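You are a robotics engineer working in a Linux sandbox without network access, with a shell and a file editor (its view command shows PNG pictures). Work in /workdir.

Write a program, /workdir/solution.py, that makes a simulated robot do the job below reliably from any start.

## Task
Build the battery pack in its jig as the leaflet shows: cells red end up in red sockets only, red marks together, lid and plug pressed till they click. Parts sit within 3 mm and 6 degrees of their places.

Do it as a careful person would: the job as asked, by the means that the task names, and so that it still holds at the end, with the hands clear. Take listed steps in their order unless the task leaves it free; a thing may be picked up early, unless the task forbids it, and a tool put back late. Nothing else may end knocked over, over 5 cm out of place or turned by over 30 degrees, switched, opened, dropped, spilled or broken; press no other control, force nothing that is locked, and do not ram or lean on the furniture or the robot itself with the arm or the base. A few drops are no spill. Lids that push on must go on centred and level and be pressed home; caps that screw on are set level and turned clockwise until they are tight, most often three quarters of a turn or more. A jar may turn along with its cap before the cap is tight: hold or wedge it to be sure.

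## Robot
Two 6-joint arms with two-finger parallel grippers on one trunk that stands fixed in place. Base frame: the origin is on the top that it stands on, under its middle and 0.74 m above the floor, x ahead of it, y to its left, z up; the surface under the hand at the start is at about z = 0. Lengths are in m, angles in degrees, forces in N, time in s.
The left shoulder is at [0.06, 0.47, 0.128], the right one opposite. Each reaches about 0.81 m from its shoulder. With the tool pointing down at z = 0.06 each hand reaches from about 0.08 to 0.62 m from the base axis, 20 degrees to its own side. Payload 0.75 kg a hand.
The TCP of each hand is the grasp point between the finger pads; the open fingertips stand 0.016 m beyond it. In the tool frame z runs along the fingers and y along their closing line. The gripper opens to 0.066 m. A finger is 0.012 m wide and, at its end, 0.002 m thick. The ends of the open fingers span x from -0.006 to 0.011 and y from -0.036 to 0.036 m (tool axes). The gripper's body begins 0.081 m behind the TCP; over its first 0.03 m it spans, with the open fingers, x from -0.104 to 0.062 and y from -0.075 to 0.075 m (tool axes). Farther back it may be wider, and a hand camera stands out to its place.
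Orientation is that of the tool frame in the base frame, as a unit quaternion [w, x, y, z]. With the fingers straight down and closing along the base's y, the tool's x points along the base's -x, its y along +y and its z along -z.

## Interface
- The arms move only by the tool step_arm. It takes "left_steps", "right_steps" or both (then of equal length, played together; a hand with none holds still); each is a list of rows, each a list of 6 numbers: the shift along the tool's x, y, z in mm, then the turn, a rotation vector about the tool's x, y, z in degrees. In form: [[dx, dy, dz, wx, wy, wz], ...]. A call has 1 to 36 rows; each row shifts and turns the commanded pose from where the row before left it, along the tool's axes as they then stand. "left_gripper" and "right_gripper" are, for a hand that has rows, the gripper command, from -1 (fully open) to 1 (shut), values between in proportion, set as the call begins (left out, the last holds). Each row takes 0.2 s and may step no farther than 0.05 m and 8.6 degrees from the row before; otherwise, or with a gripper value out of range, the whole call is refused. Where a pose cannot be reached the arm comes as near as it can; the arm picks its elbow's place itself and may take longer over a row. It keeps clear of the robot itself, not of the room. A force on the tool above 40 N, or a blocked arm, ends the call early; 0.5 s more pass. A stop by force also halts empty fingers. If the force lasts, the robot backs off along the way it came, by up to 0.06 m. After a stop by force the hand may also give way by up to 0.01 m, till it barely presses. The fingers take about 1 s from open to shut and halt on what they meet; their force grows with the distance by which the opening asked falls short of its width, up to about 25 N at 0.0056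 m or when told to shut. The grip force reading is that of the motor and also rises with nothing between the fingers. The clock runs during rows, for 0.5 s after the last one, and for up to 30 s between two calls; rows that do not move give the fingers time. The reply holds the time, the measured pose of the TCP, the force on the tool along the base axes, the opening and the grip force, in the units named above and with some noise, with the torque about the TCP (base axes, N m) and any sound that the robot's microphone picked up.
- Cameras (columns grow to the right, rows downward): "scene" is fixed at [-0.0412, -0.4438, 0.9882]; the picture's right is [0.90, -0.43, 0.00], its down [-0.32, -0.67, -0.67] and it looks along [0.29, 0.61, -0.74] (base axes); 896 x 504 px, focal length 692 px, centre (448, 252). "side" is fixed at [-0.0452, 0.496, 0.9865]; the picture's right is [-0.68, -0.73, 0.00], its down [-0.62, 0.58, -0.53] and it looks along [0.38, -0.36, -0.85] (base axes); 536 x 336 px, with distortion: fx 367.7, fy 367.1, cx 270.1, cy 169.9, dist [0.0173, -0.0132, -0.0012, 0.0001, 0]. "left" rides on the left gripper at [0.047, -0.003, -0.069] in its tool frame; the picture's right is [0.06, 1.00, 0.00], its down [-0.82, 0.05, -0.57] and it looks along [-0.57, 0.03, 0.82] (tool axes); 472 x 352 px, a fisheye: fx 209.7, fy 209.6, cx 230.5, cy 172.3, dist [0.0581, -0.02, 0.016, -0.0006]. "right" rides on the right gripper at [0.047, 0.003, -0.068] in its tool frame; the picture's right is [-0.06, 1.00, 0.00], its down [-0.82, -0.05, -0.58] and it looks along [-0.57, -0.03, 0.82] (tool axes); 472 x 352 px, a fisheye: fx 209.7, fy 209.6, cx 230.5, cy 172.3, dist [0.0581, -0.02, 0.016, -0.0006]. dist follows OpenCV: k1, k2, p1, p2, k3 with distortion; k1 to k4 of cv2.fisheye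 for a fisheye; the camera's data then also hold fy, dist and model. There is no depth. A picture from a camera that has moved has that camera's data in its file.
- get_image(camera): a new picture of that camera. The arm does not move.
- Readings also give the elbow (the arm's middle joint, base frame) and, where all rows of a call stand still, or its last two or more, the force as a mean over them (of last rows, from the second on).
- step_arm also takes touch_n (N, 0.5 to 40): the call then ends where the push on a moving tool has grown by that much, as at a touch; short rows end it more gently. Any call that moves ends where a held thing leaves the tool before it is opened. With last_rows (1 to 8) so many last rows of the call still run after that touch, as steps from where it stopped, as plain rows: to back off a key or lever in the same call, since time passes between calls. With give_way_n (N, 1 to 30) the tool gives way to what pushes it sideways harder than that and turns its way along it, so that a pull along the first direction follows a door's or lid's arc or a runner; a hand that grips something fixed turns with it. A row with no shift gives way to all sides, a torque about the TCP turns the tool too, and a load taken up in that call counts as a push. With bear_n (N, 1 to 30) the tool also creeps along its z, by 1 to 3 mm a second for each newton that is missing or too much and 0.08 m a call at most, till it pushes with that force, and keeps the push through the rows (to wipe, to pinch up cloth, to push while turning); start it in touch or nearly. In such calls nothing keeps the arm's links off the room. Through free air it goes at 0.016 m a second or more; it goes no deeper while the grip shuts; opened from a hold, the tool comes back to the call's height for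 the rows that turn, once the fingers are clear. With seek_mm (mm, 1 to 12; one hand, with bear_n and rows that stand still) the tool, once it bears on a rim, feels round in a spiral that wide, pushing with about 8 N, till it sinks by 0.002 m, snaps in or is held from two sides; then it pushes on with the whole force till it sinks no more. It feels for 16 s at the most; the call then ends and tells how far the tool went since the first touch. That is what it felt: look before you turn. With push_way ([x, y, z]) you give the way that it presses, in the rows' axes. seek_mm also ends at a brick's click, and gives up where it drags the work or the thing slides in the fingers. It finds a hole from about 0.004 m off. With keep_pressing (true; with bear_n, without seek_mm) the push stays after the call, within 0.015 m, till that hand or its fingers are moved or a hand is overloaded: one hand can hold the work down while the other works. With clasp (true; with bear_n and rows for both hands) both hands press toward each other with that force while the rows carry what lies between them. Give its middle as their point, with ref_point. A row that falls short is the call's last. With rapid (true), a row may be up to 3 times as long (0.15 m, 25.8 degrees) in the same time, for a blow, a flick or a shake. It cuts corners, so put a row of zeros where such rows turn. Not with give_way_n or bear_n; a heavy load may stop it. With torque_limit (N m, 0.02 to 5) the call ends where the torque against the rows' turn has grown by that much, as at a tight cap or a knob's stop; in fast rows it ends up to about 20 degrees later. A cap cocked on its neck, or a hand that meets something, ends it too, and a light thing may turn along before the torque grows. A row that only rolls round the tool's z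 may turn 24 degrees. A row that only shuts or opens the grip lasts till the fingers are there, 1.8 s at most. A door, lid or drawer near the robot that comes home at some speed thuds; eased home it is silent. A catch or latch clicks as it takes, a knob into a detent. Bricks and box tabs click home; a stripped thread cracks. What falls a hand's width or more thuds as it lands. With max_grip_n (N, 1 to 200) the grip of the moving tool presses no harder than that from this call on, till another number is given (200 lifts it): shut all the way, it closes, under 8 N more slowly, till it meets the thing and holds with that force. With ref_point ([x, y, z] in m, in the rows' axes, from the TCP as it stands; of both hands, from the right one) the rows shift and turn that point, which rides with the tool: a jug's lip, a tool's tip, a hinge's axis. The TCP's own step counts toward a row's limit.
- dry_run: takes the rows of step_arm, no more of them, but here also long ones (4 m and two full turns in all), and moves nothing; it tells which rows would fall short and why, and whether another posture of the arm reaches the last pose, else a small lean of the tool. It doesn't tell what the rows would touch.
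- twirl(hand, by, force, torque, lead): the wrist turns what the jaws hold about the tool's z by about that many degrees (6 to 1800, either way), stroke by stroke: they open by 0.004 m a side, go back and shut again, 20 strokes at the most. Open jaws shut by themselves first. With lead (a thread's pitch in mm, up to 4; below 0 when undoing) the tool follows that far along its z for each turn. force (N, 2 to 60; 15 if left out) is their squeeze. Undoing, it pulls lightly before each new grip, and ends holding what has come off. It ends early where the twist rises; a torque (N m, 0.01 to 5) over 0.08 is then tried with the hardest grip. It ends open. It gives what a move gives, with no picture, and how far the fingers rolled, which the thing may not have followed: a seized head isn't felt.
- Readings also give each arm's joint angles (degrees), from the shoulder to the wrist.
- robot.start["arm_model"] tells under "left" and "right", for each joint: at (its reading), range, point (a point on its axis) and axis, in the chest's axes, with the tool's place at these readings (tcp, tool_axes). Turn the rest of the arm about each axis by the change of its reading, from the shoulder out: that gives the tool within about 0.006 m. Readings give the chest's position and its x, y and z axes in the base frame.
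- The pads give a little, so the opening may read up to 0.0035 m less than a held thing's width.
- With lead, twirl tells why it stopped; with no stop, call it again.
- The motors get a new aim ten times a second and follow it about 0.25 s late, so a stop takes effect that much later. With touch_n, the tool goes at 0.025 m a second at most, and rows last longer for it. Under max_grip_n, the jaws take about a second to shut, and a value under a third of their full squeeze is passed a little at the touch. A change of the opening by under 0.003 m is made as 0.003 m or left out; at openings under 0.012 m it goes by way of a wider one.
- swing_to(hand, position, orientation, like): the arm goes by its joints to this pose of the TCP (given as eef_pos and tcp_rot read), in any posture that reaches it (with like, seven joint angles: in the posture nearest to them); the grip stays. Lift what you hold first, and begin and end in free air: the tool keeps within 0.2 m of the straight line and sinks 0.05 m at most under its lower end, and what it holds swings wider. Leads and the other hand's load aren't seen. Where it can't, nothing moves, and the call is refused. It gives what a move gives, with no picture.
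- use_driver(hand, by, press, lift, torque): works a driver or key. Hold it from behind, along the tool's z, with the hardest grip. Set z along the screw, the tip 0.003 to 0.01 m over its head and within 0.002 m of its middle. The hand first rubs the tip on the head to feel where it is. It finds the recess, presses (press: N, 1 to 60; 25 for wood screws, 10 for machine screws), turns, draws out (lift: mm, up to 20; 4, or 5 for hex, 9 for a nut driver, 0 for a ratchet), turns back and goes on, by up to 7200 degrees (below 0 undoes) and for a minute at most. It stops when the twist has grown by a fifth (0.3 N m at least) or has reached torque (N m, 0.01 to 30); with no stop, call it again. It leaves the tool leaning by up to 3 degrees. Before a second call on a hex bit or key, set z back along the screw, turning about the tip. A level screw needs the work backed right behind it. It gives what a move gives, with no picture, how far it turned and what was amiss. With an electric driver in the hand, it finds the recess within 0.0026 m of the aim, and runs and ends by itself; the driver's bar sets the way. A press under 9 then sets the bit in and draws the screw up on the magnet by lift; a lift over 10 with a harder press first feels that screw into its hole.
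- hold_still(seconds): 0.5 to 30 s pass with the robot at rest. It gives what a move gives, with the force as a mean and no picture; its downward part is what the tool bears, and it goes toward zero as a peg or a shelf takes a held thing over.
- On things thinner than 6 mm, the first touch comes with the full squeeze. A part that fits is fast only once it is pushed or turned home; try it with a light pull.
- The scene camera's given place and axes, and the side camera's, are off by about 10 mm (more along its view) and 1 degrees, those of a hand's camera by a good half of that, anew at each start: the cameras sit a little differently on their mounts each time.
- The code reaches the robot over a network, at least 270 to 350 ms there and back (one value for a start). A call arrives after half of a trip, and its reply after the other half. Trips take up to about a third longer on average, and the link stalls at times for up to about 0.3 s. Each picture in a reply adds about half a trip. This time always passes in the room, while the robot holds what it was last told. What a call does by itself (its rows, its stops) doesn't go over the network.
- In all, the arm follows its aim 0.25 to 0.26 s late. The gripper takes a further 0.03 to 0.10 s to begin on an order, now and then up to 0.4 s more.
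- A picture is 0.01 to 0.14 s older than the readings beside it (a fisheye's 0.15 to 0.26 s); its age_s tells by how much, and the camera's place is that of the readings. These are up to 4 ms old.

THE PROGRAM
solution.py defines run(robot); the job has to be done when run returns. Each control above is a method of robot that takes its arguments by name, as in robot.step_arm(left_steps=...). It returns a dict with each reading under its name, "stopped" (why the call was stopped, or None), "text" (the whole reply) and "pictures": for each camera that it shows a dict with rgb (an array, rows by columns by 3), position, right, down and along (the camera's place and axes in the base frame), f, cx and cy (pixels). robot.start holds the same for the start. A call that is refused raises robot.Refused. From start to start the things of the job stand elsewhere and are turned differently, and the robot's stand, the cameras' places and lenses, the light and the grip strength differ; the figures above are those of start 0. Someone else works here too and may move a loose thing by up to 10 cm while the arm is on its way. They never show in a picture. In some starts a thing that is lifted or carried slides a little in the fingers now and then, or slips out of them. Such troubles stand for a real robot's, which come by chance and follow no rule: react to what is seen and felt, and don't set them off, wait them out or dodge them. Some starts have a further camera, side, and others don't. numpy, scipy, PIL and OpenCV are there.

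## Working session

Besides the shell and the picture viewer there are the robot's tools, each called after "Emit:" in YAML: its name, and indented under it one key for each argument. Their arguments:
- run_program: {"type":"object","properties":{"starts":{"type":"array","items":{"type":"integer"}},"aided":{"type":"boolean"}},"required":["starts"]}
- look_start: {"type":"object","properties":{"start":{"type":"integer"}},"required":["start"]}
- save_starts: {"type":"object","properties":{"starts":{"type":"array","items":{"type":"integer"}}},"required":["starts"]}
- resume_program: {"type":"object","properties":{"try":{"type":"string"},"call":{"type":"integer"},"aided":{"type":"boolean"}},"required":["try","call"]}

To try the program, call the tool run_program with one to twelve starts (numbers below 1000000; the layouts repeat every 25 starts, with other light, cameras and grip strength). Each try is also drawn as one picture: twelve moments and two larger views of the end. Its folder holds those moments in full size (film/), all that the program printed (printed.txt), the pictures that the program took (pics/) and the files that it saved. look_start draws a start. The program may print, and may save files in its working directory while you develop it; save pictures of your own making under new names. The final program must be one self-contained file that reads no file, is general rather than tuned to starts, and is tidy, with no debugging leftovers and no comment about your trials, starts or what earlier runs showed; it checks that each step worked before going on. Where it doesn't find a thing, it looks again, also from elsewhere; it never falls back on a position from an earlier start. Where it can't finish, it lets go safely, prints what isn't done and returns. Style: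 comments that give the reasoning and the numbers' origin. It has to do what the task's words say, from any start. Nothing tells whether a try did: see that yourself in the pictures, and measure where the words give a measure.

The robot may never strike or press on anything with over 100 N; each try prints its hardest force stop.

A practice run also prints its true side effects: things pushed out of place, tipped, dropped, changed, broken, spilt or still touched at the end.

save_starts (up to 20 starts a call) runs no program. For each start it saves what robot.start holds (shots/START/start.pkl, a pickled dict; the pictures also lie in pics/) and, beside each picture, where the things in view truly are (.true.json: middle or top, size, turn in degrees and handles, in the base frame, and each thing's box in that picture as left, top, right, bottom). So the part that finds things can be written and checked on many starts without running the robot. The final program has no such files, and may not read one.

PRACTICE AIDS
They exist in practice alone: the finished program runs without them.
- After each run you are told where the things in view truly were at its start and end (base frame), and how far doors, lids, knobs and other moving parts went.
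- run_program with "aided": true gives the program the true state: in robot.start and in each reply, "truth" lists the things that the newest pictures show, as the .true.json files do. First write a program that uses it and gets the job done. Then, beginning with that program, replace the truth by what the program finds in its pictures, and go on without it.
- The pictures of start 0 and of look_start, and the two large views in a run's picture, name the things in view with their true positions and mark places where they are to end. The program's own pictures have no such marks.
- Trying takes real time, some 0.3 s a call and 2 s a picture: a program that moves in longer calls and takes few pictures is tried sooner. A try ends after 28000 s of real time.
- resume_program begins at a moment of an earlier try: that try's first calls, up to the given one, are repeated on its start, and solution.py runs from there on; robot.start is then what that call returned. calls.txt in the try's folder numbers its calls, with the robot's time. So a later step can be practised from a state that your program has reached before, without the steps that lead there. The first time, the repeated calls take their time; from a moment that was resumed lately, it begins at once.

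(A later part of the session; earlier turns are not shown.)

```bash
cd /workdir && sed -n 901,1320p solution.py
```

```text
                fit = track(kind.shape, T, views, kind.doubt * (3 if level else 1), neighbours(known, T))
                if kind.shape is CASING and abs(fit.T[2, 1]) > 0.8:
                    fit.T = max((fit.T, fit.T @ pose(rot(Y * np.pi), Z * 0.072)), key=lambda T: label_ink(T, views))
                if fit.quality > SEEN:
                    found.append((score + fit.quality, Thing(kind.name, kind.shape, fit.T)))
    chosen = []
    for _, thing in sorted(found, key=lambda f: -f[0]):
        if len(chosen) < count and all(overlap(thing, other) < 0.25 for other in known + chosen):
            chosen.append(thing)
    return chosen


def overlap(thing, other):
    """The share of a thing's edges that lie in or on another thing."""
    return np.mean(other.shape.distance(apply(inv(other.T) @ thing.T, thing.shape.sparse)) < 1 * MM) \
        if thing.name != "cell" or other.name != "cell stand" else 0


# ---------------------------------------------------------------- calibration

def fit_fingers(views):
    """Where the open fingers lie before the camera. Their edges stay put in a mean of many pictures."""
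    view, image = views[0], np.mean([v.contrast for v in views], axis=0)
    lines = [(segment(*(np.array(ends) * MM + Y * view.opening / 2) * [1, side, 1], count), side)
             for side in (-1, 1) for *ends, count in FINGER_EDGES]
    points = np.vstack([line[0] for line, _ in lines])
    tangents = np.vstack([line[1] * -side for line, side in lines])
    brighter = np.tile([60.0, 0, 0], (len(points), 1))

    def edges(T):
        pixels = view.project(apply(T, points))
        along = view.project(apply(T, points + tangents * MM)) - pixels
        return pixels, along[:, ::-1] * [1, -1] / norm(along)[:, None]

    def sharpness(T):
        pixels, normal = edges(T)
        return np.minimum(sample(image, pixels + 3 * normal) - sample(image, pixels - 3 * normal), 30)[:, 0].sum()

    def measure(T, reach):
        pixels, normal = edges(T)
        return edge_slopes(view, T, points, normal), *find_edges(image, pixels, normal, brighter, reach)

    # The camera may sit 10 mm beside its nominal place and 20 mm before or behind it.
    shifts = [(x, y, z) for x in range(-10, 11, 2) for y in range(-10, 11, 2) for z in range(-20, 21, 4)]
    T = max((shifted(inv(MOUNT), np.array(shift) * MM) for shift in shifts), key=sharpness)
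    return refine(measure, T, spread(10, 10, 2, 3), (10, 6, 4, 3, 2, 2))


def calibrate(arm, sightings, fingers, jig):
    """Solve for joint offsets, flex and camera mount so that all sightings show one and the same jig.

    The waist's offset only turns the whole scene and is left at zero. Returns the jig's pose.
    """
    # Spreads, from the robot's description: the jig's x, y and yaw, the camera's shift and turn, five
    # offsets (2 to 6 degrees in all), four flexes per N m, and a size error of the jig's model.
    scale = np.r_[0.05, 0.05, 0.3, [0.015] * 3, [0.03] * 3, 0.03, 0.03, 0.07, 0.05, 0.05, 0.01, 0.01, 0.05, 0.05, 0.02]
    # No sighting is better than the readings' steps of 0.1 mm and 0.1 degrees allow.
    floor = np.diag(spread(0.2, 0.2, 0.06, 0.06) ** 2)

    def whiten(fit):
        return np.linalg.cholesky(np.linalg.inv(np.linalg.inv(fit.information + np.eye(6)) + floor)).T

    def errors(z):
        x = z * scale
        arm.mount, arm.offset, arm.flex = MOUNT @ exp6(x[3:9]), np.r_[0, x[9:14]], np.r_[0, x[14:18], 0]
        place = jig @ flat(x[0], x[1], 0, x[2])
        return place, [log6(inv(pose(fit.T[:3, :3], fit.T[:3, 3] * (1 + x[18]))) @ inv(arm.true(q) @ arm.mount) @ place)
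                       for q, fit in sightings] + [log6(inv(fingers.T) @ inv(arm.mount))]

    weights = [whiten(fit) for _, fit in sightings] + [whiten(fingers)]
    best = least_squares(lambda z: np.r_[np.concatenate([w @ e for w, e in zip(weights, errors(z)[1])]), z],
                         np.zeros(len(scale)), loss="soft_l1", f_scale=2, max_nfev=30)
    return errors(best.x)[0]


# ---------------------------------------------------------------- choosing a grasp

# A finger as a stack of boxes in mm, from its outline in the hand camera: z from and to, x from
# and to, y from and to (outward from the pad).
FINGER = [(13, 15.6, -1.8, 8.8, 0, 3), (9, 13, -3.5, 10, 0, 4.5), (2, 9, -6.5, 12, 0.5, 7.5),
          (-6, 2, -9, 13.5, 1.5, 11), (-15, -6, -12, 15, 2, 15), (-35, -15, -20, 22, 3, 28),
          (-81, -35, -30, 32, 5, 42)]
# The gripper's body as the robot's description gives it, the camera and the wrist.
HAND_BODY = Shape([box(-21, 0, -140, -81, 83, 75, "black"), box(47, 0, -90, -62, 15, 22, "black"),
                   box(0, 0, -230, -140, 35, 35, "black")])
# The pads lean a little and meet a thing near their ends.
PINCH = np.array([3.5, 0, 12]) * MM
# Nothing loose is taller than the base with its posts (86 mm); the hand and its load travel above this.
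TRAVEL = 0.105


@functools.cache
def hand_shape(opening):
    return Shape(HAND_BODY.solids + [
        box((x0 + x1) / 2, side * (opening + y0 + y1) / 2, z0, z1, (x1 - x0) / 2, (y1 - y0) / 2, "black")
        for side in (1, -1) for z0, z1, x0, x1, y0, y1 in FINGER])


def reachable(T):
    """Not stretched straight (0.606 m), off the joints' stops, and with the wrist clearly bent."""
    q = ik(T)
    return norm(wrist_of(T)) < 0.594 and q[4] > 17 * DEG and \
        bool(np.all((q > JOINT_MIN + 9 * DEG) & (q < JOINT_MAX - 9 * DEG)))


class Grasp:
    """The tool's pose in a thing's frame, the thing's width there and the opening to come with (mm).

    Only a grasp without detours is firm enough to put the thing in. The others serve to lay it
    down better: detours tells how often it has to be taken anew. The cost is about 1 for every
    10 degrees of lean or 10 mm off the middle, and 5 or more for a detour.
    """

    def __init__(self, point, yaw, pitch=0, width=0, opening=0, cost=0, detours=0, frame=np.eye(4)):
        R = hand(yaw * DEG, pitch * DEG)
        self.T = frame @ pose(R, np.array(point) * MM - R @ PINCH)
        self.width, self.opening, self.cost, self.detours = width, opening, cost, int(detours)


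UPSIDE_DOWN = pose(rot(X * np.pi))
PITCHES = (0, -10, 10, -20, 20, -30, 30, -40, 40, -50, 50, -60, 60)


def raised(x, y, z, pitch):
    """A leaning fingertip's corner reaches lower, so the pinch goes up by as much."""
    return x, y, z + 4 * abs(np.sin(pitch * DEG))


def cell_grasps(red_up):
    """By the top 10 mm, so that the fingers stay above the cells that are already in. For need
    it is taken by the other end or the middle, to be laid down and taken anew."""
    right, wrong = (np.eye(4), UPSIDE_DOWN) if red_up else (UPSIDE_DOWN, np.eye(4))
    ways = [(right, 28, pitch, abs(pitch) / 10, 0) for pitch in (0, -15, 15, -30, 30, -45, 45, -55, 55)]
    ways += [(wrong, 28, pitch, 12, 1) for pitch in (-45, 45)]
    ways += [(right, z, pitch, 9, 1) for z in (-25, 0, 25) for pitch in (-110, -90, -70, 70, 90, 110)]
    return [Grasp(raised(0, 0, z, pitch), yaw, pitch, 21, opening, cost + tight, detours, frame)
            for frame, z, pitch, cost, detours in ways
            for yaw in range(0, 360, 15) for opening, tight in ((40, 0), (30, 1))]


def plug_grasps():
    """Across the head and aslant: the hand leans one way to take it lying, the other to plug it in.
    For need it is taken end to end, however it is rolled."""
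    across = [Grasp((0, 0, 7.5), yaw, pitch, width, round(width) + room,
                    tight + (4 if steep else abs(abs(pitch) - 45) / 15), steep)
              for yaw, width in ((90, 21.9), (-90, 21.9), (0, 13.9), (180, 13.9))
              for pitch in (*range(-100, -25, 5), *range(30, 101, 5))
              for room, tight in ((18, 0), (8, 1)) for steep in [abs(pitch) > 60]]
    return across + [Grasp((0, 0, 1), yaw, pitch, 30, 42, 5 + abs(pitch) / 10, 1, pose(ON_ITS_SIDE.T @ rot(X * roll)))
                     for yaw in (90, -90) for pitch in (0, -20, 20) for roll in turns(90)]


def block_grasps(height, width, handles):
    """Across the width near the middle, so that it hangs level. For need by one of the handles
    (point, yaw, width): taken there aslant, even a part that lies on its side can be stood up."""
    across = [Grasp(raised(x, 0, height, pitch), yaw, pitch, width, FULL_OPENING,
                    (abs(pitch) + abs(x)) / 10 + askew, askew)
              for x in (0, -10, 10, -25, 25) for yaw in (0, 180) for pitch in PITCHES
              for askew in [abs(pitch) > 20 or abs(x) > 10]]
    return across + [Grasp(raised(*point, pitch), yaw, pitch, width, round(width) + 16, 5 + abs(pitch) / 10, 1)
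                     for point, yaw, width in handles for pitch in PITCHES]


def casing_grasps():
    """Its walls are the handles. A lying casing is 4 mm longer than the jaws open, but its upper
    wall fits between them from rim to rim when the hand leans by 30 degrees, one finger inside."""
    ends = [((x, y, z), yaw, 3.2) for x in (-52.5, 52.5) for yaw in (90, -90) for y, z in ((0, 60), (-6, 63), (6, 63))]
    sides = [((0, y, 60), yaw, 3.2) for y in (-28, 28) for yaw in (0, 180)]
    return block_grasps(54, 59.2, ends + sides) + [
        Grasp((0, 0, -21), yaw, pitch, 60, FULL_OPENING, 16 + abs(pitch) / 10, 2,
              pose(rot(-X * side * (90 + 30 * way) * DEG), np.array([0, 28 * side, 35.5 + 1.2 * way]) * MM))
        for side in (1, -1) for way in (1, -1) for yaw in (0, 180) for pitch in (0, -20, 20)]


@functools.cache
def grasps_of(name, red_up=True):
    if name == "base":
        return block_grasps(20, 51.7, [((x, 0, 55), yaw, 8.6) for x in (-43.55, 43.55) for yaw in range(0, 360, 30)])
    if name == "lid":
        return block_grasps(6, 58.8, [((LID_SOCKET_X, 0, 18.5), yaw, 22.7 if yaw % 180 else 15.2)
                                      for yaw in range(0, 360, 90)])
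    return cell_grasps(red_up) if name == "cell" else plug_grasps() if name == "plug" else casing_grasps()


def way_out(T, opening, grasped):
    """The shift that takes the open hand clear: 30 mm up or, if the thing overhangs the fingers, 55 mm back."""
    overhung = grasped and min(gap(hand_shape(opening), shifted(T, Z * up), *grasped) for up in (0.012, 0.025)) < 0
    return -T[:3, 2] * 0.055 if overhung else Z * 0.03


def strain(T, rise, opening, obstacles, grasped=None):
    """What speaks against coming down to this pose from rise above it; inf if it can't be.

    The finger boxes are a little generous, so a tight spot is dear rather than forbidden: 15 mm
    of room cost 0, 3 mm cost 3. So does a stretched arm, and a twisted wrist about 1 per radian.
    """
    shape = hand_shape(opening)
    if lowest(shape, T) < 0.5 * MM or lowest(HAND_BODY, T) < 10 * MM:
        return np.inf
    if not (reachable(T) and reachable(shifted(T, Z * rise))):
        return np.inf
    if grasped and gap(shape, T, *grasped) < 1.5 * MM:
        return np.inf
    room, way = 0.015, way_out(T, opening, grasped)
    for up in np.array([0, 12, 25, 45, 70]) * MM / norm(way):
        room = min([room] + [gap(shape, shifted(T, way * up), *obstacle) for obstacle in obstacles])
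        if room < -0.5 * MM:
            return np.inf
    q = ik(T)
    return 0.016 / (room + MM) - 1 + abs(q[5]) / 2 + abs(q[3]) + 3 * ramp(norm(wrist_of(T)), 0.56, 0.594)


def best_grasp(thing, grasps, obstacles, failed=()):
    """The cheapest grasp and its cost; None if there is none. Those like a failed tool pose cost extra."""
    best, least = None, np.inf
    for grasp in sorted(grasps, key=lambda g: g.cost):
        if grasp.cost < least:
            T = thing.T @ grasp.T
            cost = grasp.cost + strain(T, TRAVEL, grasp.opening, obstacles, (thing.shape, thing.T)) + \
                3 * sum(angle_between(T, tool) < 25 * DEG for tool in failed)
            if cost < least:
                best, least = grasp, cost
    return best, least


def resting_poses(thing, in_hand):
    """Ways to set the thing down in the open part of the mat, the nearest and least changed first."""
    hand_on_top = rot(Z * np.arctan2(-in_hand[2, 0], -in_hand[2, 1]))  # a cell may lie rolled in any way
    rests = {"cell": [np.eye(3), UPSIDE_DOWN[:3, :3], ON_ITS_SIDE @ hand_on_top],
             "plug": [ON_ITS_SIDE @ rot(Z * roll) for roll in turns(90)],
             "casing": [rot(X * roll * DEG) for roll in (0, 90, -90)]}.get(thing.name, [np.eye(3)])
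    rests = [pose(R, Z * max(0, -lowest(thing.shape, pose(R)))) for R in rests]
    poses = [flat(x, y, 0, yaw) @ rest
             for x in np.arange(0.16, 0.49, 0.02) for y in np.arange(-0.02, 0.45, 0.02)
             if 0.24 < norm((x, y) - SHOULDER[:2]) < 0.53 for yaw in turns(30) for rest in rests]
    return sorted(poses, key=lambda T: norm((T - thing.T)[:2, 3]) + 0.03 * norm((T - thing.T)[:3, :3].ravel()))


# ---------------------------------------------------------------- the job

# Waist angle, distance from the shoulder's axis and pitch of nine views that cover the mat.
SCAN = [(-5, 0.2, -12), (-5, 0.33, -5), (-15, 0.44, 0), (-38, 0.5, 10), (-40, 0.37, 0), (-45, 0.22, -12),
        (-72, 0.24, -10), (-72, 0.38, 0), (-62, 0.5, 10)]
# Yaw, pitch and roll of views of the jig that tell the joints' offsets from the camera's.
JIG_VIEWS = [(-90, 0, 0), (-135, 10, 0), (-45, -10, 20), (0, 20, 0), (45, 0, -15), (90, 0, 0)]
SEAT_VIEWS = [(-90, 0, 0), (-20, 0, 0)]


def looking_at(point, R, distance):
    """The tool pose that shows the point in the picture's upper half, clear of the fingers."""
    return pose(R, point - R @ apply(MOUNT, np.array([0, -0.4, 0.917]) * distance))


class Step:
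    """One part to put in, with its possible seats in its host's frame.

    rim, let_go, home: mm above the seat where it can first catch, is let go, and still looks seated.
    press: for a part that latches, its top in its own frame and the fingers' opening for it, in mm.
    sure: the least quality of fit that proves it to be in the seat.
    """

    def __init__(self, label, name, shape, seats, rim, let_go=0, home=None, red_up=True, press=None, sure=SEEN):
        self.label, self.name, self.shape, self.seats = label, name, shape, seats
        self.rim, self.let_go, self.home = rim, let_go, home or rim / 2
        self.red_up, self.press, self.sure = red_up, press, sure


def seats_at(x, y, z, step, turned=np.eye(4)):
    return [flat(x * MM, y * MM, z * MM, yaw) @ turned for yaw in turns(step)]


# Seats and rims follow from the parts' models; the seats of all later parts are in the base's frame.
JIG_FLOOR = 8
STEPS = [
    # The base's flange lies level with the jig's rim; their edges merge, so it may look 4.5 mm high.
    Step("base", "base", BASE, seats_at(0, 0, JIG_FLOOR, 360), 8.5, home=6),
    # A cell is let go 10 mm deep in its socket, with the fingers still above its neighbours.
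    *[Step(f"cell {k + 1}", "cell", CELL, seats_at(x, y, 43, 15, np.eye(4) if red else UPSIDE_DOWN), 22,
           let_go=12.5, red_up=red) for k, (x, y, red) in enumerate(SOCKETS)],
    Step("casing", "casing", CASING, seats_at(0, 0, 8, 180), 22),
    # The lid is pressed in its middle, astride the plug's socket.
    Step("lid", "lid", LID, seats_at(0, 0, 78, 360), 7.5, press=(13, 26)),
    # The empty socket is as large as the plug's head and matches half of its edges.
    Step("plug", "plug", PLUG, seats_at(LID_SOCKET_X, 0, 105.6, 180), 7.3, press=(15, 0), sure=0.59),
]
PARTS = {step.name for step in STEPS}
FINISHED = functools.reduce(lambda shape, step: shape.joined(step.shape, step.seats[0]), STEPS[1:], BASE)
# Should the finished pack sit on the jig's rim, it is taken by its casing and put in again.
WHOLE_PACK = Step("pack in the jig", "casing", FINISHED, STEPS[0].seats, STEPS[0].rim)
# For each attempt at a seat, in mm: how far ahead to aim, and how wide to feel round on the rim
# after a miss. The camera is least sure along its view, and that way a part tips in the fingers
# rather than slide along the rim.
ATTEMPTS = [(0, 0), (0, 0), (1.3, 0), (-1.3, 0), (0, 3), (2.2, 0), (-2.2, 0), (1, 4), (-1, 4), (0, 5)]


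class Job:
    def __init__(self, robot):
        self.arm = Arm(robot)
        self.fixed = [Thing("foot", ARM_FOOT, pose(p=SHOULDER * [1, 1, 0])),
                      Thing("pole", CAMERA_POLE, pose(p=X * 0.035))]
        self.things, self.unsure, self.failed, self.wanted = [], [], [], dict(WANTED)
        self.table = self.jig = self.pack = None
        self.held = self.grasp = self.origin = self.gripped = self.in_hand = None

    # ------------------------------------------------------------ looking

    def look(self):
        view = View(self.arm.snap(), self.arm)
        if self.held:
            self.held.T = self.arm.tool @ self.in_hand
        return view

    def views_from(self, poses):
        views = []
        for T in filter(reachable, poses):
            self.travel(T)
            views.append(self.look())
        return views

    def scan(self, again):
        """Views of the whole mat. When a step keeps failing they are taken from elsewhere, past glare
        and whatever hides a part: 6 degrees round, 20 mm out or in and with the hand turned."""
        aside = (0, 0, 1, -1)[again % 4]
        return self.views_from([
            pose(hand((waist + 25 * aside) * DEG, pitch * DEG),
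                 SHOULDER * [1, 1, 0] + rot(Z * (waist + 6 * abs(aside)) * DEG) @ (radius + 0.02 * aside, 0, 0.2))
            for waist, radius, pitch in SCAN])

    def calibrate(self, again):
        """Find the jig, and by it the arm's and the camera's errors. Returns the views taken.

        Till then each view puts it elsewhere, by up to some 15 mm, so each is searched on its own.
        Only views with 150 edge points, about half of its outline, are used.
        """
        def sight(view, T, doubt, reaches):
            fit = track(JIG, T, [view], doubt, reaches=reaches)
            fit.T = inv(view.camera) @ fit.T
            return [(view.q, fit)] if fit.quality > 0.55 and fit.count > 150 else []

        def hunt(view):
            score, x, y, yaw = Chart([view], self.table, (0.12, 0.05), (0.55, 0.4)).search(
                THE_JIG.pattern, THE_JIG.yaws, 1, 0.05)[0]
            T = flat(x, y, 0, yaw)
            return sight(view, T, spread(15, 15, 4, 6), (12, 8, 5, 3, 2, 2)) if score > 0.55 else []

        def solve(sightings):
            if len(sightings) < 3:
                raise Trouble("the jig was not found")
            q, fit = max(sightings, key=lambda s: s[1].quality * s[1].count)
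            T = self.arm.true(q) @ self.arm.mount @ fit.T
            jig = calibrate(self.arm, sightings, fingers, flat(*T[:2, 3], 0, heading(T)))
            for view in views:
                view.update()
            return jig

        views = self.scan(again)
        self.table, fingers = table_colour(views), fit_fingers(views)
        self.arm.mount = inv(fingers.T)
        for view in views:
            view.update()
        sightings = sum(map(hunt, views), [])
        if not sightings:
            raise Trouble("the jig was not found")
        q, fit = max(sightings, key=lambda s: s[1].quality * s[1].count)
        middle = (self.arm.true(q) @ self.arm.mount @ fit.T)[:3, 3] * [1, 1, 0]
        near = self.views_from([looking_at(middle, hand(*np.array(angles) * DEG), 0.235) for angles in JIG_VIEWS])
        views += near
        jig = solve(sightings + sum(map(hunt, near), []))
        jig = solve(sum((sight(view, jig, spread(3, 3, 1, 1), (5, 3, 2, 2)) for view in views), []))
        self.jig = Thing("jig", JIG, jig)
        self.things = [self.jig]
        return views

    def survey(self, views):
        """Find all that is not yet in the jig anew: as it is laid out, else fallen over, else on top of something."""
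        chart = Chart(views, self.table, *BENCH)
        if len(self.fixed) == 2:
            score, x, y, yaw = chart.search(LEAFLET_PATTERN, np.arange(-12, 13) * DEG, 1, 0.05)[0]
            self.fixed.append(Thing("leaflet", LEAFLET, flat(x, y, 0, yaw) @ LEAFLET_LEAN))
        self.things = [self.jig] + ([self.pack] if self.pack else []) + self.unsure
        for kinds, level in [(KINDS, 0), (FALLEN, 0)] + [(KINDS + FALLEN, level) for level in LEVELS[1:]]:
            for name, count in self.wanted.items():
                count -= sum(thing.name == name for thing in self.things)
                if count > 0 and not (level and "stand" in name):
                    self.things += detect(chart, [k for k in kinds if k.name == name], count, self.things, level)

    def fit(self, thing, views, doubt, reaches, but=None):
        """Track a thing in the views; doubt is given in the table's axes."""
        axes = thing.T[:3, :3].T ** 2
        doubt = np.sqrt(np.r_[axes @ doubt[:3] ** 2, axes @ doubt[3:] ** 2])
        return track(thing.shape, thing.T, views, doubt, neighbours(self.things, thing.T, but or thing), reaches)

    def refit(self, thing, views, doubt, reaches=(8, 5, 3, 2, 2)):
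        """Correct a thing's pose, and say whether it is there."""
        fit = self.fit(thing, views, doubt, reaches)
        if fit.quality > SEEN:
            thing.T = fit.T
        return fit.quality > SEEN

    @property
    def host(self):
        return self.pack or self.jig

    def refit_host(self, views):
        """Jig and pack stand level at a known height, which one camera could only guess at."""
        self.host.T = flat(*self.host.T[:2, 3], JIG_FLOOR * MM * bool(self.pack), heading(self.host.T))
        loose = self.held is not None and self.held.name == "plug"  # seen from the side and close by
        return self.refit(self.host, views, spread(1, 1, 0.5, 0.7) if loose else spread(1, 0.1, 0.1, 0.7), (5, 3, 2, 2))

    def holding(self):
        """The pads give up to 3.5 mm, so the opening reads less than the thing's width."""
        return self.held and not self.arm.dropped and -5 < self.arm.opening / MM - self.grasp.width < 2

    def check_grip(self, least=0.2):
        """See how the thing sits in the fingers now. Returns the view.

        One camera judges distance poorly, so the thing is taken to be where it was gripped, unless
        it fits the picture clearly better slid down, or turned about the line between the pads.
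        """
        view, held = self.look(), self.held
```

```bash
cd /workdir && sed -n 1321,1739p solution.py
```

```text
        if not self.holding():
            raise Trouble(f"the {held.name} is not in the fingers")

        def loosely(starts):
            guesses = [Thing(held.name, held.shape, T) for T in starts]
            return max((self.fit(guess, [view], spread(4, 4, 6, 6), (16, 10, 6, 4, 2, 2), held) for guess in guesses),
                       key=lambda fit: fit.quality)

        held.T = self.arm.tool @ self.gripped
        fit = stayed = self.fit(held, [view], spread(1, 0.3, 0.4, 1), (5, 3, 2, 2))
        slid = loosely([held.T, shifted(held.T, -Z * 0.006)])
        if slid.quality > max(fit.quality + 0.12, 0.35):
            fit = slid
        if fit.quality < 0.4:
            hinge = self.arm.tool @ pose(p=PINCH)
            turned = loosely(hinge @ pose(rot(Y * a * DEG)) @ inv(hinge) @ held.T for a in range(-90, 91, 15) if a)
            if turned.quality > fit.quality + 0.25:
                fit = turned
        if fit.quality < least:
            raise Trouble(f"the {held.name} is not seen in the fingers")
        held.T, self.in_hand = fit.T, inv(self.arm.tool) @ fit.T
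        if fit is not stayed:
            self.gripped = self.in_hand
        return view

    # ------------------------------------------------------------ moving about

    def obstacles(self, *but):
        return [(t.shape, t.T) for t in self.fixed + self.things if t not in but]

    def carried(self, T):
        """The hand at this pose, and what it holds."""
        return [(hand_shape(FULL_OPENING), T)] + ([(self.held.shape, T @ self.in_hand)] if self.held else [])

    def lifted(self, T):
        """The pose raised above everything: by 12 mm, and by 14 more with a load, which may slide down."""
        margin = 0.026 if self.held else 0.012
        tops = [highest(t.shape, t.T) + margin for t in self.things + self.unsure if t is not self.held]
        return shifted(T, Z * max(0, max([TRAVEL] + tops) - min(lowest(*part) for part in self.carried(T))))

    def expect(self, done):
        if not done:
            raise Trouble(self.arm.stop)

    def rise(self):
        goal = self.lifted(self.arm.tool)
        if goal[2, 3] > self.arm.tool[2, 3] + 3 * MM:
            self.expect(self.arm.line(goal))

    def travel(self, T):
        """Straight up, then over everything to T (or above it), pulling in where the leaflet is near."""
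        self.rise()
        a, b = self.arm.q, self.arm.joints(self.lifted(T))

        def path(share, pull):
            return self.lifted(self.arm.true(swept(a, b, share, pull)))

        def room(pull):
            return min(gap(*part, thing.shape, thing.T) for share in np.linspace(0.1, 0.9, 9)
                       for part in self.carried(path(share, pull)) for thing in self.fixed)

        pull = next((pull for pull in (0, 0.04, -0.04, 0.08, 0.12) if room(pull) > 0.012), 0)
        self.expect(self.arm.follow(lambda share: self.arm.joints(path(share, pull)), 0.04))

    # ------------------------------------------------------------ taking and putting

    def grasp_for(self, thing, grasps, without=None):
        """The best grasp and its cost, mindful of those that failed while the thing lay here."""
        failed = [tool for place, tool in self.failed if norm(place - thing.middle) < 0.006]
        return best_grasp(thing, grasps, self.obstacles(thing, without), failed)

    def pick(self, thing, grasp):
        """Look from above and again from close by, since the thing may have been moved; then take it."""
        arm, way = self.arm, way_out(thing.T @ grasp.T, grasp.opening, (thing.shape, thing.T))
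        self.failed.append((thing.middle, thing.T @ grasp.T))  # till it proves good
        self.travel(shifted(thing.T @ grasp.T, way + Z * 0.02))
        before = thing.T
        if not self.refit(thing, [self.look()], spread(4, 1, 1, 4)) or norm((thing.T - before)[:3, 3]) > 0.008:
            raise Trouble(f"the {thing.name} is not where it was")
        self.expect(arm.line(shifted(thing.T @ grasp.T, way)))
        if not self.refit(thing, [self.look()], spread(2, 0.7, 0.7, 2), (5, 3, 2, 2)):
            raise Trouble(f"the {thing.name} is not where it was")
        if grasp.opening < FULL_OPENING:
            arm.grip(grasp.opening)
        goal = thing.T @ grasp.T
        arm.settle(shifted(goal, way), PINCH, close=0.8 * MM)
        if not arm.lower(goal):
            raise Trouble(arm.stop or f"a finger met something beside the {thing.name}")
        arm.grip(0)
        # Closing has brought the thing to the middle between the fingers.
        self.in_hand = inv(arm.tool) @ thing.T
        self.in_hand = self.gripped = shifted(self.in_hand, -Y * apply(self.in_hand @ grasp.T, PINCH)[1])
        self.held, self.grasp, self.origin, self.unsure = thing, grasp, thing.T, []
        if not self.holding():
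            raise Trouble(f"the fingers did not close on the {thing.name}")
        if not grasp.detours:
            self.failed.pop()
        self.expect(arm.line(shifted(arm.tool, Z * 0.03), 0.008, touching=True))
        self.check_grip()

    def let_go(self):
        """Open no wider than the grasp needs, and only open fully once the fingers are clear."""
        arm, thing, self.held = self.arm, self.held, None
        opening = min(self.grasp.opening, 30) if self.grasp.width < 25 else self.grasp.opening
        thing.T = arm.tool @ self.in_hand
        arm.grip(opening)
        way = way_out(arm.tool, opening, (thing.shape, thing.T)) if self.grasp.detours else Z * 0.03
        self.expect(arm.line(shifted(arm.tool, way), 0.01))
        if opening < FULL_OPENING:
            arm.grip(FULL_OPENING)

    def putting_at(self, T):
        """The tool's pose that sets the held thing down at T; higher where the fingertips would touch first."""
        tool = T @ inv(self.in_hand)
        return shifted(tool, Z * max(0, MM - lowest(hand_shape(self.grasp.opening), tool)))

    def free_spot(self, grasps, later):
        """A pose on the mat for what is held: clear of other things and easy to take, also later.

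        The search ends at a cost that is about the least for this kind of grasp. If there is no
        spot with 8 mm all round, the thing goes back to where it came from.
        """
        thing, obstacles = self.held, self.obstacles(self.held)
        better = [grasp for grasp in grasps if grasp.detours < max(1, self.grasp.detours)]
        enough = 16 if self.grasp.detours > 1 else 10 if thing.name == "cell" else 5  # lying, it is taken aslant
        best, least = self.origin, np.inf
        for T in resting_poses(thing, self.in_hand):
            tool = self.putting_at(T)
            fall = (tool @ self.in_hand - T)[2, 3] / MM
            room = fall < 5 and reachable(tool) and \
                min(gap(thing.shape, T, *obstacle, 0.02) for obstacle in obstacles + later)
            if room > 0.008:
                cost = (0.02 - room) / 0.004 + fall / 4 + strain(tool, TRAVEL, self.grasp.opening, obstacles)
                if cost < least - 1:
                    cost += min(30, best_grasp(Thing(thing.name, thing.shape, T), better, obstacles + later)[1])
                if cost < least - 1:
                    best, least = T, cost
                if least < enough:
                    break
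        return best

    def set_down(self, later=(), grasps=None):
        thing, T = self.held, self.free_spot(grasps or grasps_of(self.held.name), list(later))
        self.travel(self.putting_at(T))
        self.check_grip(least=0)
        self.expect(self.arm.line(shifted(self.putting_at(T), Z * 0.02)))
        self.arm.lower(shifted(self.putting_at(T), -Z * 0.002))
        self.let_go()
        thing.T = flat(*thing.T[:2, 3], 0, 0) @ pose(T[:3, :3], Z * T[2, 3])

    def make_room(self, thing, grasps):
        """Move away a loose part that keeps the hand from this thing."""
        for other in sorted(self.things, key=lambda other: norm(other.middle - thing.middle)):
            if other is not thing and other.name in PARTS:
                blocked = self.grasp_for(thing, grasps, without=other)[0]
                grasp = blocked and self.grasp_for(other, grasps_of(other.name))[0]
                if grasp:
                    self.pick(other, grasp)
                    return self.set_down([(hand_shape(blocked.opening), thing.T @ blocked.T)])
        raise Trouble(f"the {thing.name} lies where the hand can't get at it")

    def take(self, step):
        """Get a part for this step into a firm grasp; one that lies badly is moved first.

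        A part that is perched on the seat is in any other's way, so it is the one to take.
        """
        def cost(thing):
            grasp, least = self.grasp_for(thing, grasps)
            # Cells that stand the right way up go first, since a lying one can serve either way.
            return least + 20 * (1 - thing.T[2, 2] * (1 if step.red_up else -1)), grasp, thing

        grasps = grasps_of(step.name, step.red_up)
        for _ in range(3):
            choices = [cost(thing) for thing in self.unsure or self.things if thing.name == step.name]
            if not choices:
                raise Trouble(f"no {step.name} is to be seen")
            _, grasp, thing = min(choices, key=lambda choice: choice[0])
            if grasp is None:
                self.make_room(thing, grasps)
                continue
            self.pick(thing, grasp)
            if not grasp.detours:
                return
            self.set_down(grasps=grasps)
        raise Trouble(f"the {step.name} could not be brought into reach")

    def choose_seat(self, step):
        """The seat that suits the hand best; best of all if the fingers could follow the part right down."""
        def cost(seat):
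            tool, opening = self.host.T @ seat @ inv(self.in_hand), min(self.grasp.opening, round(self.grasp.width) + 9)
            obstacles = self.obstacles(self.held)
            return strain(shifted(tool, Z * step.let_go * MM), 0.04, opening, obstacles) + \
                0.3 * min(10, strain(tool, 0.04, round(self.grasp.width), obstacles))

        least, seat = min(((cost(seat), seat) for seat in step.seats), key=lambda choice: choice[0])
        if least == np.inf:
            raise Trouble(f"the {step.name} can't be put in as it is held")
        return seat

    def over(self, seat, height):
        """The tool's pose that holds the part so many mm above its seat."""
        return shifted(self.host.T @ seat, Z * height * MM) @ inv(self.in_hand)

    def height(self, seat):
        return (self.arm.tool @ self.in_hand - self.host.T @ seat)[2, 3] / MM

    def foot(self, T):
        """Where the held part's lower end, which goes in first, is with the tool at T."""
        part = T @ self.in_hand
        return np.r_[apply(part, self.held.shape.middle)[:2], lowest(self.held.shape, part)]

    def line_up(self, T, close):
        self.arm.settle(T, apply(inv(T), self.foot(T)), close)

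    def approach(self, step):
        """Line the part up high above its seat and come straight down, past posts and cells.

        Returns the seat; None if the part has turned in the fingers or met something on the way.
        """
        seat = self.choose_seat(step)
        self.travel(self.over(seat, step.rim))
        self.refit_host([self.check_grip()])
        above = self.lifted(self.over(seat, step.rim))
        if angle_between(self.arm.tool, above) > 5 * DEG:
            return None
        self.expect(self.arm.line(above))
        self.line_up(above, 0.8 * MM)
        return seat if self.arm.lower(self.over(seat, step.rim + 3)) else None

    def aim(self, step, seat):
        """Look again and line the part up 3 mm over the rim. There is no room for a large correction."""
        self.refit_host([self.check_grip()])
        start, here = self.over(seat, step.rim + 3), self.arm.tool
        if norm(apply(start @ inv(here), self.foot(here))[:2] - self.foot(here)[:2]) > 4 * MM or \
                angle_between(start, here) > 8 * DEG:
            return False
        if angle_between(start, here) > 2 * DEG:
            self.arm.line(start, 0.004)
        self.line_up(start, 0.5 * MM)
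        return True

    def insert(self, step):
        """The joints stick and slip by about 1 mm at the hand, which is all the play the parts have.
        So a miss is normal: lift, and try the next of the ATTEMPTS."""
        put_in, seat = self.plug_in if step.name == "plug" else self.feel_in, None
        for ahead, radius in ATTEMPTS:
            seat = self.approach(step) if seat is None else seat
            if seat is not None:
                aimed = shifted(seat, ahead * MM * self.host.T[:3, :3].T @ np.cross(self.arm.tool[:3, 1], Z))
                if not self.aim(step, aimed):
                    seat = None
                elif put_in(step, aimed, radius):
                    self.things.remove(self.held)
                    self.unsure = [self.held]
                    return self.let_go()
                else:
                    self.arm.line(self.over(seat, step.rim + 3), 0.004, touching=True)
        raise Trouble(f"the {step.name} did not go in")

    def feel_in(self, step, seat, radius):
        """From just above the rim, get the part into its opening. How deep it gets tells if it is in.

        It is sent 6.5 mm below the rim. Sitting on it, it stays well behind and bears 10 N or so.
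        """
        arm = self.arm
        arm.line(self.over(seat, step.rim - 6.5), 0.004, touching=True)
        depth = step.rim - self.height(seat)
        entered = depth > 5.5 or depth > 3.5 and arm.reply["left_ft_force"][2] < 7
        if radius and not entered and not arm.clicked:
            arm.seek(radius, 9)
            entered = step.rim - self.height(seat) > 5
        if entered and not arm.clicked:
            arm.line(shifted(arm.tool, Z * ((step.let_go or -3) - self.height(seat)) * MM), 0.004, touching=True)
            if not step.let_go and self.height(seat) > 2 and not arm.clicked:
                arm.seek(4, 9)  # a long part can tip in the fingers, one end in and one on the rim
            if step.press and self.height(seat) < 2.5 and not arm.clicked:
                # It rides 2 mm high on its catches and stays where it latches, so it is pushed right through.
                arm.push(arm.tool, (7, 11, 15))
                arm.line(arm.tool, touching=True)
            self.check_grip()
        return arm.clicked or entered and self.height(seat) < step.let_go + 4

    def plug_in(self, step, seat, radius):
        """The plug catches at once, so its height says little: feel round and push with 18 N till it clicks.

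        One that has sunk in is never lifted, since it may have latched: it is left to be pressed.
        """
        arm = self.arm
        arm.line(self.over(seat, step.rim - 5), 0.004, touching=True)
        if arm.clicked:
            return True
        arm.seek(radius or 2, 18)
        sank = radius and "it sank" in arm.stop
        self.check_grip(least=0)
        entered = sank or self.height(seat) < step.rim - 3.5
        if entered and not arm.clicked:
            arm.seek(2, 18)  # feeling round ends after 16 s, whether or not it has come to the full push
        return arm.clicked or entered

    def inspect(self, step):
        """Look at the seat from two sides. Returns the views, the part if it is seen there, and
        how many mm its highest corner is above the seat (inf if it is 4.5 mm aside or leans by 6 degrees)."""
        seat = self.host.T @ step.seats[0]
        views = self.views_from([looking_at(apply(seat, step.shape.middle), hand(*np.array(angles) * DEG), 0.2)
                                 for angles in SEAT_VIEWS])
        fit = max((self.fit(Thing(step.name, step.shape, shifted(seat, Z * up * MM)), views, spread(2, 4, 3, 3),
                            (8, 5, 3, 2, 2)) for up in (0, step.rim / 2, step.rim)), key=lambda f: f.quality)
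        off = (fit.T - seat)[:3, 3] / MM
        if fit.quality < step.sure or off[2] < -4:  # too deep, it has matched the seat's own edges
            return views, None, np.inf
        true = norm(off[:2]) < 4.5 and fit.T[:3, 2] @ seat[:3, 2] > np.cos(6 * DEG)
        height = off[2] + np.abs(fit.T[2, :2]) @ step.shape.reach[:2] / MM
        return views, Thing(step.name, step.shape, fit.T), height if true else np.inf

    def press(self, part, top, opening):
        """Push down with the fingertips till it clicks. The arm gives 1 mm to 1.5 N, so 4 mm add 6 N."""
        arm = self.arm
        arm.grip(opening)
        touch = flat(*part.T[:3, 3], heading(self.pack.T)) @ Grasp((0, 0, top + 3.5), 0).T
        self.travel(shifted(touch, Z * 0.012))
        self.expect(arm.line(shifted(touch, Z * 0.008)))
        arm.settle(shifted(touch, Z * 0.008), PINCH)
        arm.push(touch, range(2, 27, 4))
        arm.line(shifted(touch, Z * 0.03), 0.004, touching=True)
        arm.grip(FULL_OPENING)

    def secure(self, step):
        """Whether the part is home, after pressing if need be; it then counts as part of the pack.

        A click is proof. A part that looks home is never taken again: latched, it would lift the pack.
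        """
        self.things = [thing for thing in self.things if thing not in self.unsure]
        views, part, height = self.inspect(step)
        self.unsure, home = [part] if part else [], height < step.home
        for _ in range(2 if home else 1):
            if step.press and height < step.rim + 1.5 and not self.arm.clicked:
                self.press(part, *step.press)
                views, part, height = self.inspect(step)
                self.unsure = [part] if part else []
        if not (home and part or height < step.home or step.press and self.arm.clicked):
            return False
        if self.pack:
            self.pack.shape = self.pack.shape.joined(step.shape, step.seats[0])
        else:
            self.pack = Thing("pack", step.shape, part.T)
            self.things.append(self.pack)
        self.wanted[step.name] -= 1
        self.unsure = []
        self.refit_host(views)
        return True

    def come_clear(self):
        """After trouble: what is still held is set down, not dropped, and the hand goes up empty."""
        arm = self.arm
        if self.holding() and not arm.clicked:
            self.set_down()
        if self.held:
            self.things.remove(self.held)
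            self.held = None
        if arm.opening < 0.06:
            arm.grip(min(FULL_OPENING, arm.opening / MM + 9))
        self.rise()
        arm.grip(FULL_OPENING)

    def persist(self, label, work, tries=8):
        """Do the work; after trouble come clear and try again. It is told how often it has failed."""
        for again in range(tries):
            try:
                if again:
                    self.come_clear()
                return work(again)
            except Trouble as trouble:
                print(f"{label}: {trouble}")
        raise Trouble(f"gave up on the {label}")

    def mount(self, step, again):
        if step is WHOLE_PACK and self.pack:
            self.unsure, self.pack = [self.pack], None
        if (again or step is WHOLE_PACK) and self.secure(step):
            return
        if again or step.name in ("casing", "lid", "plug"):  # things may have been moved meanwhile
            self.survey(self.scan(again))
        self.take(step)
        self.insert(step)
        if not self.secure(step):
            raise Trouble("it is not in its seat")

    def clear_plug(self, again):
        """A plug that the finished pack would hem in is moved while there is still room."""
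        if again:
            self.survey(self.scan(again))
        grasps, later = grasps_of("plug"), [(FINISHED, self.jig.T @ WHOLE_PACK.seats[0])]
        for plug in [t for t in self.things if t.name == "plug"]:
            staying = [(t.shape, t.T) for t in self.fixed + self.things if t.name not in PARTS]
            if best_grasp(plug, grasps, staying + later)[1] > 8:
                grasp = self.grasp_for(plug, grasps)[0]
                if grasp:
                    self.pick(plug, grasp)
                    self.set_down(later)


def run(robot):
    job, steps = Job(robot), STEPS + [WHOLE_PACK]
    left = [step.label for step in steps]
    park_right_arm(robot)
    try:
        job.persist("jig", lambda again: job.survey(job.calibrate(again)), 4)
        job.persist("plug", job.clear_plug)
        for step in steps:
            job.arm.clicked = False
            job.persist(step.label, functools.partial(job.mount, step))
            left.remove(step.label)
            if step.press and not job.arm.clicked:
                print(f"The {step.label} looks home and was pressed with 30 N, but no click was heard.")
    except Trouble as trouble:
        print(f"Stopped: {trouble}.")
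    with contextlib.suppress(Trouble):
        job.persist("hand", lambda again: job.come_clear(), 2)
    print(f"Not done: {', '.join(left)}." if left else "The battery pack is built.")
```

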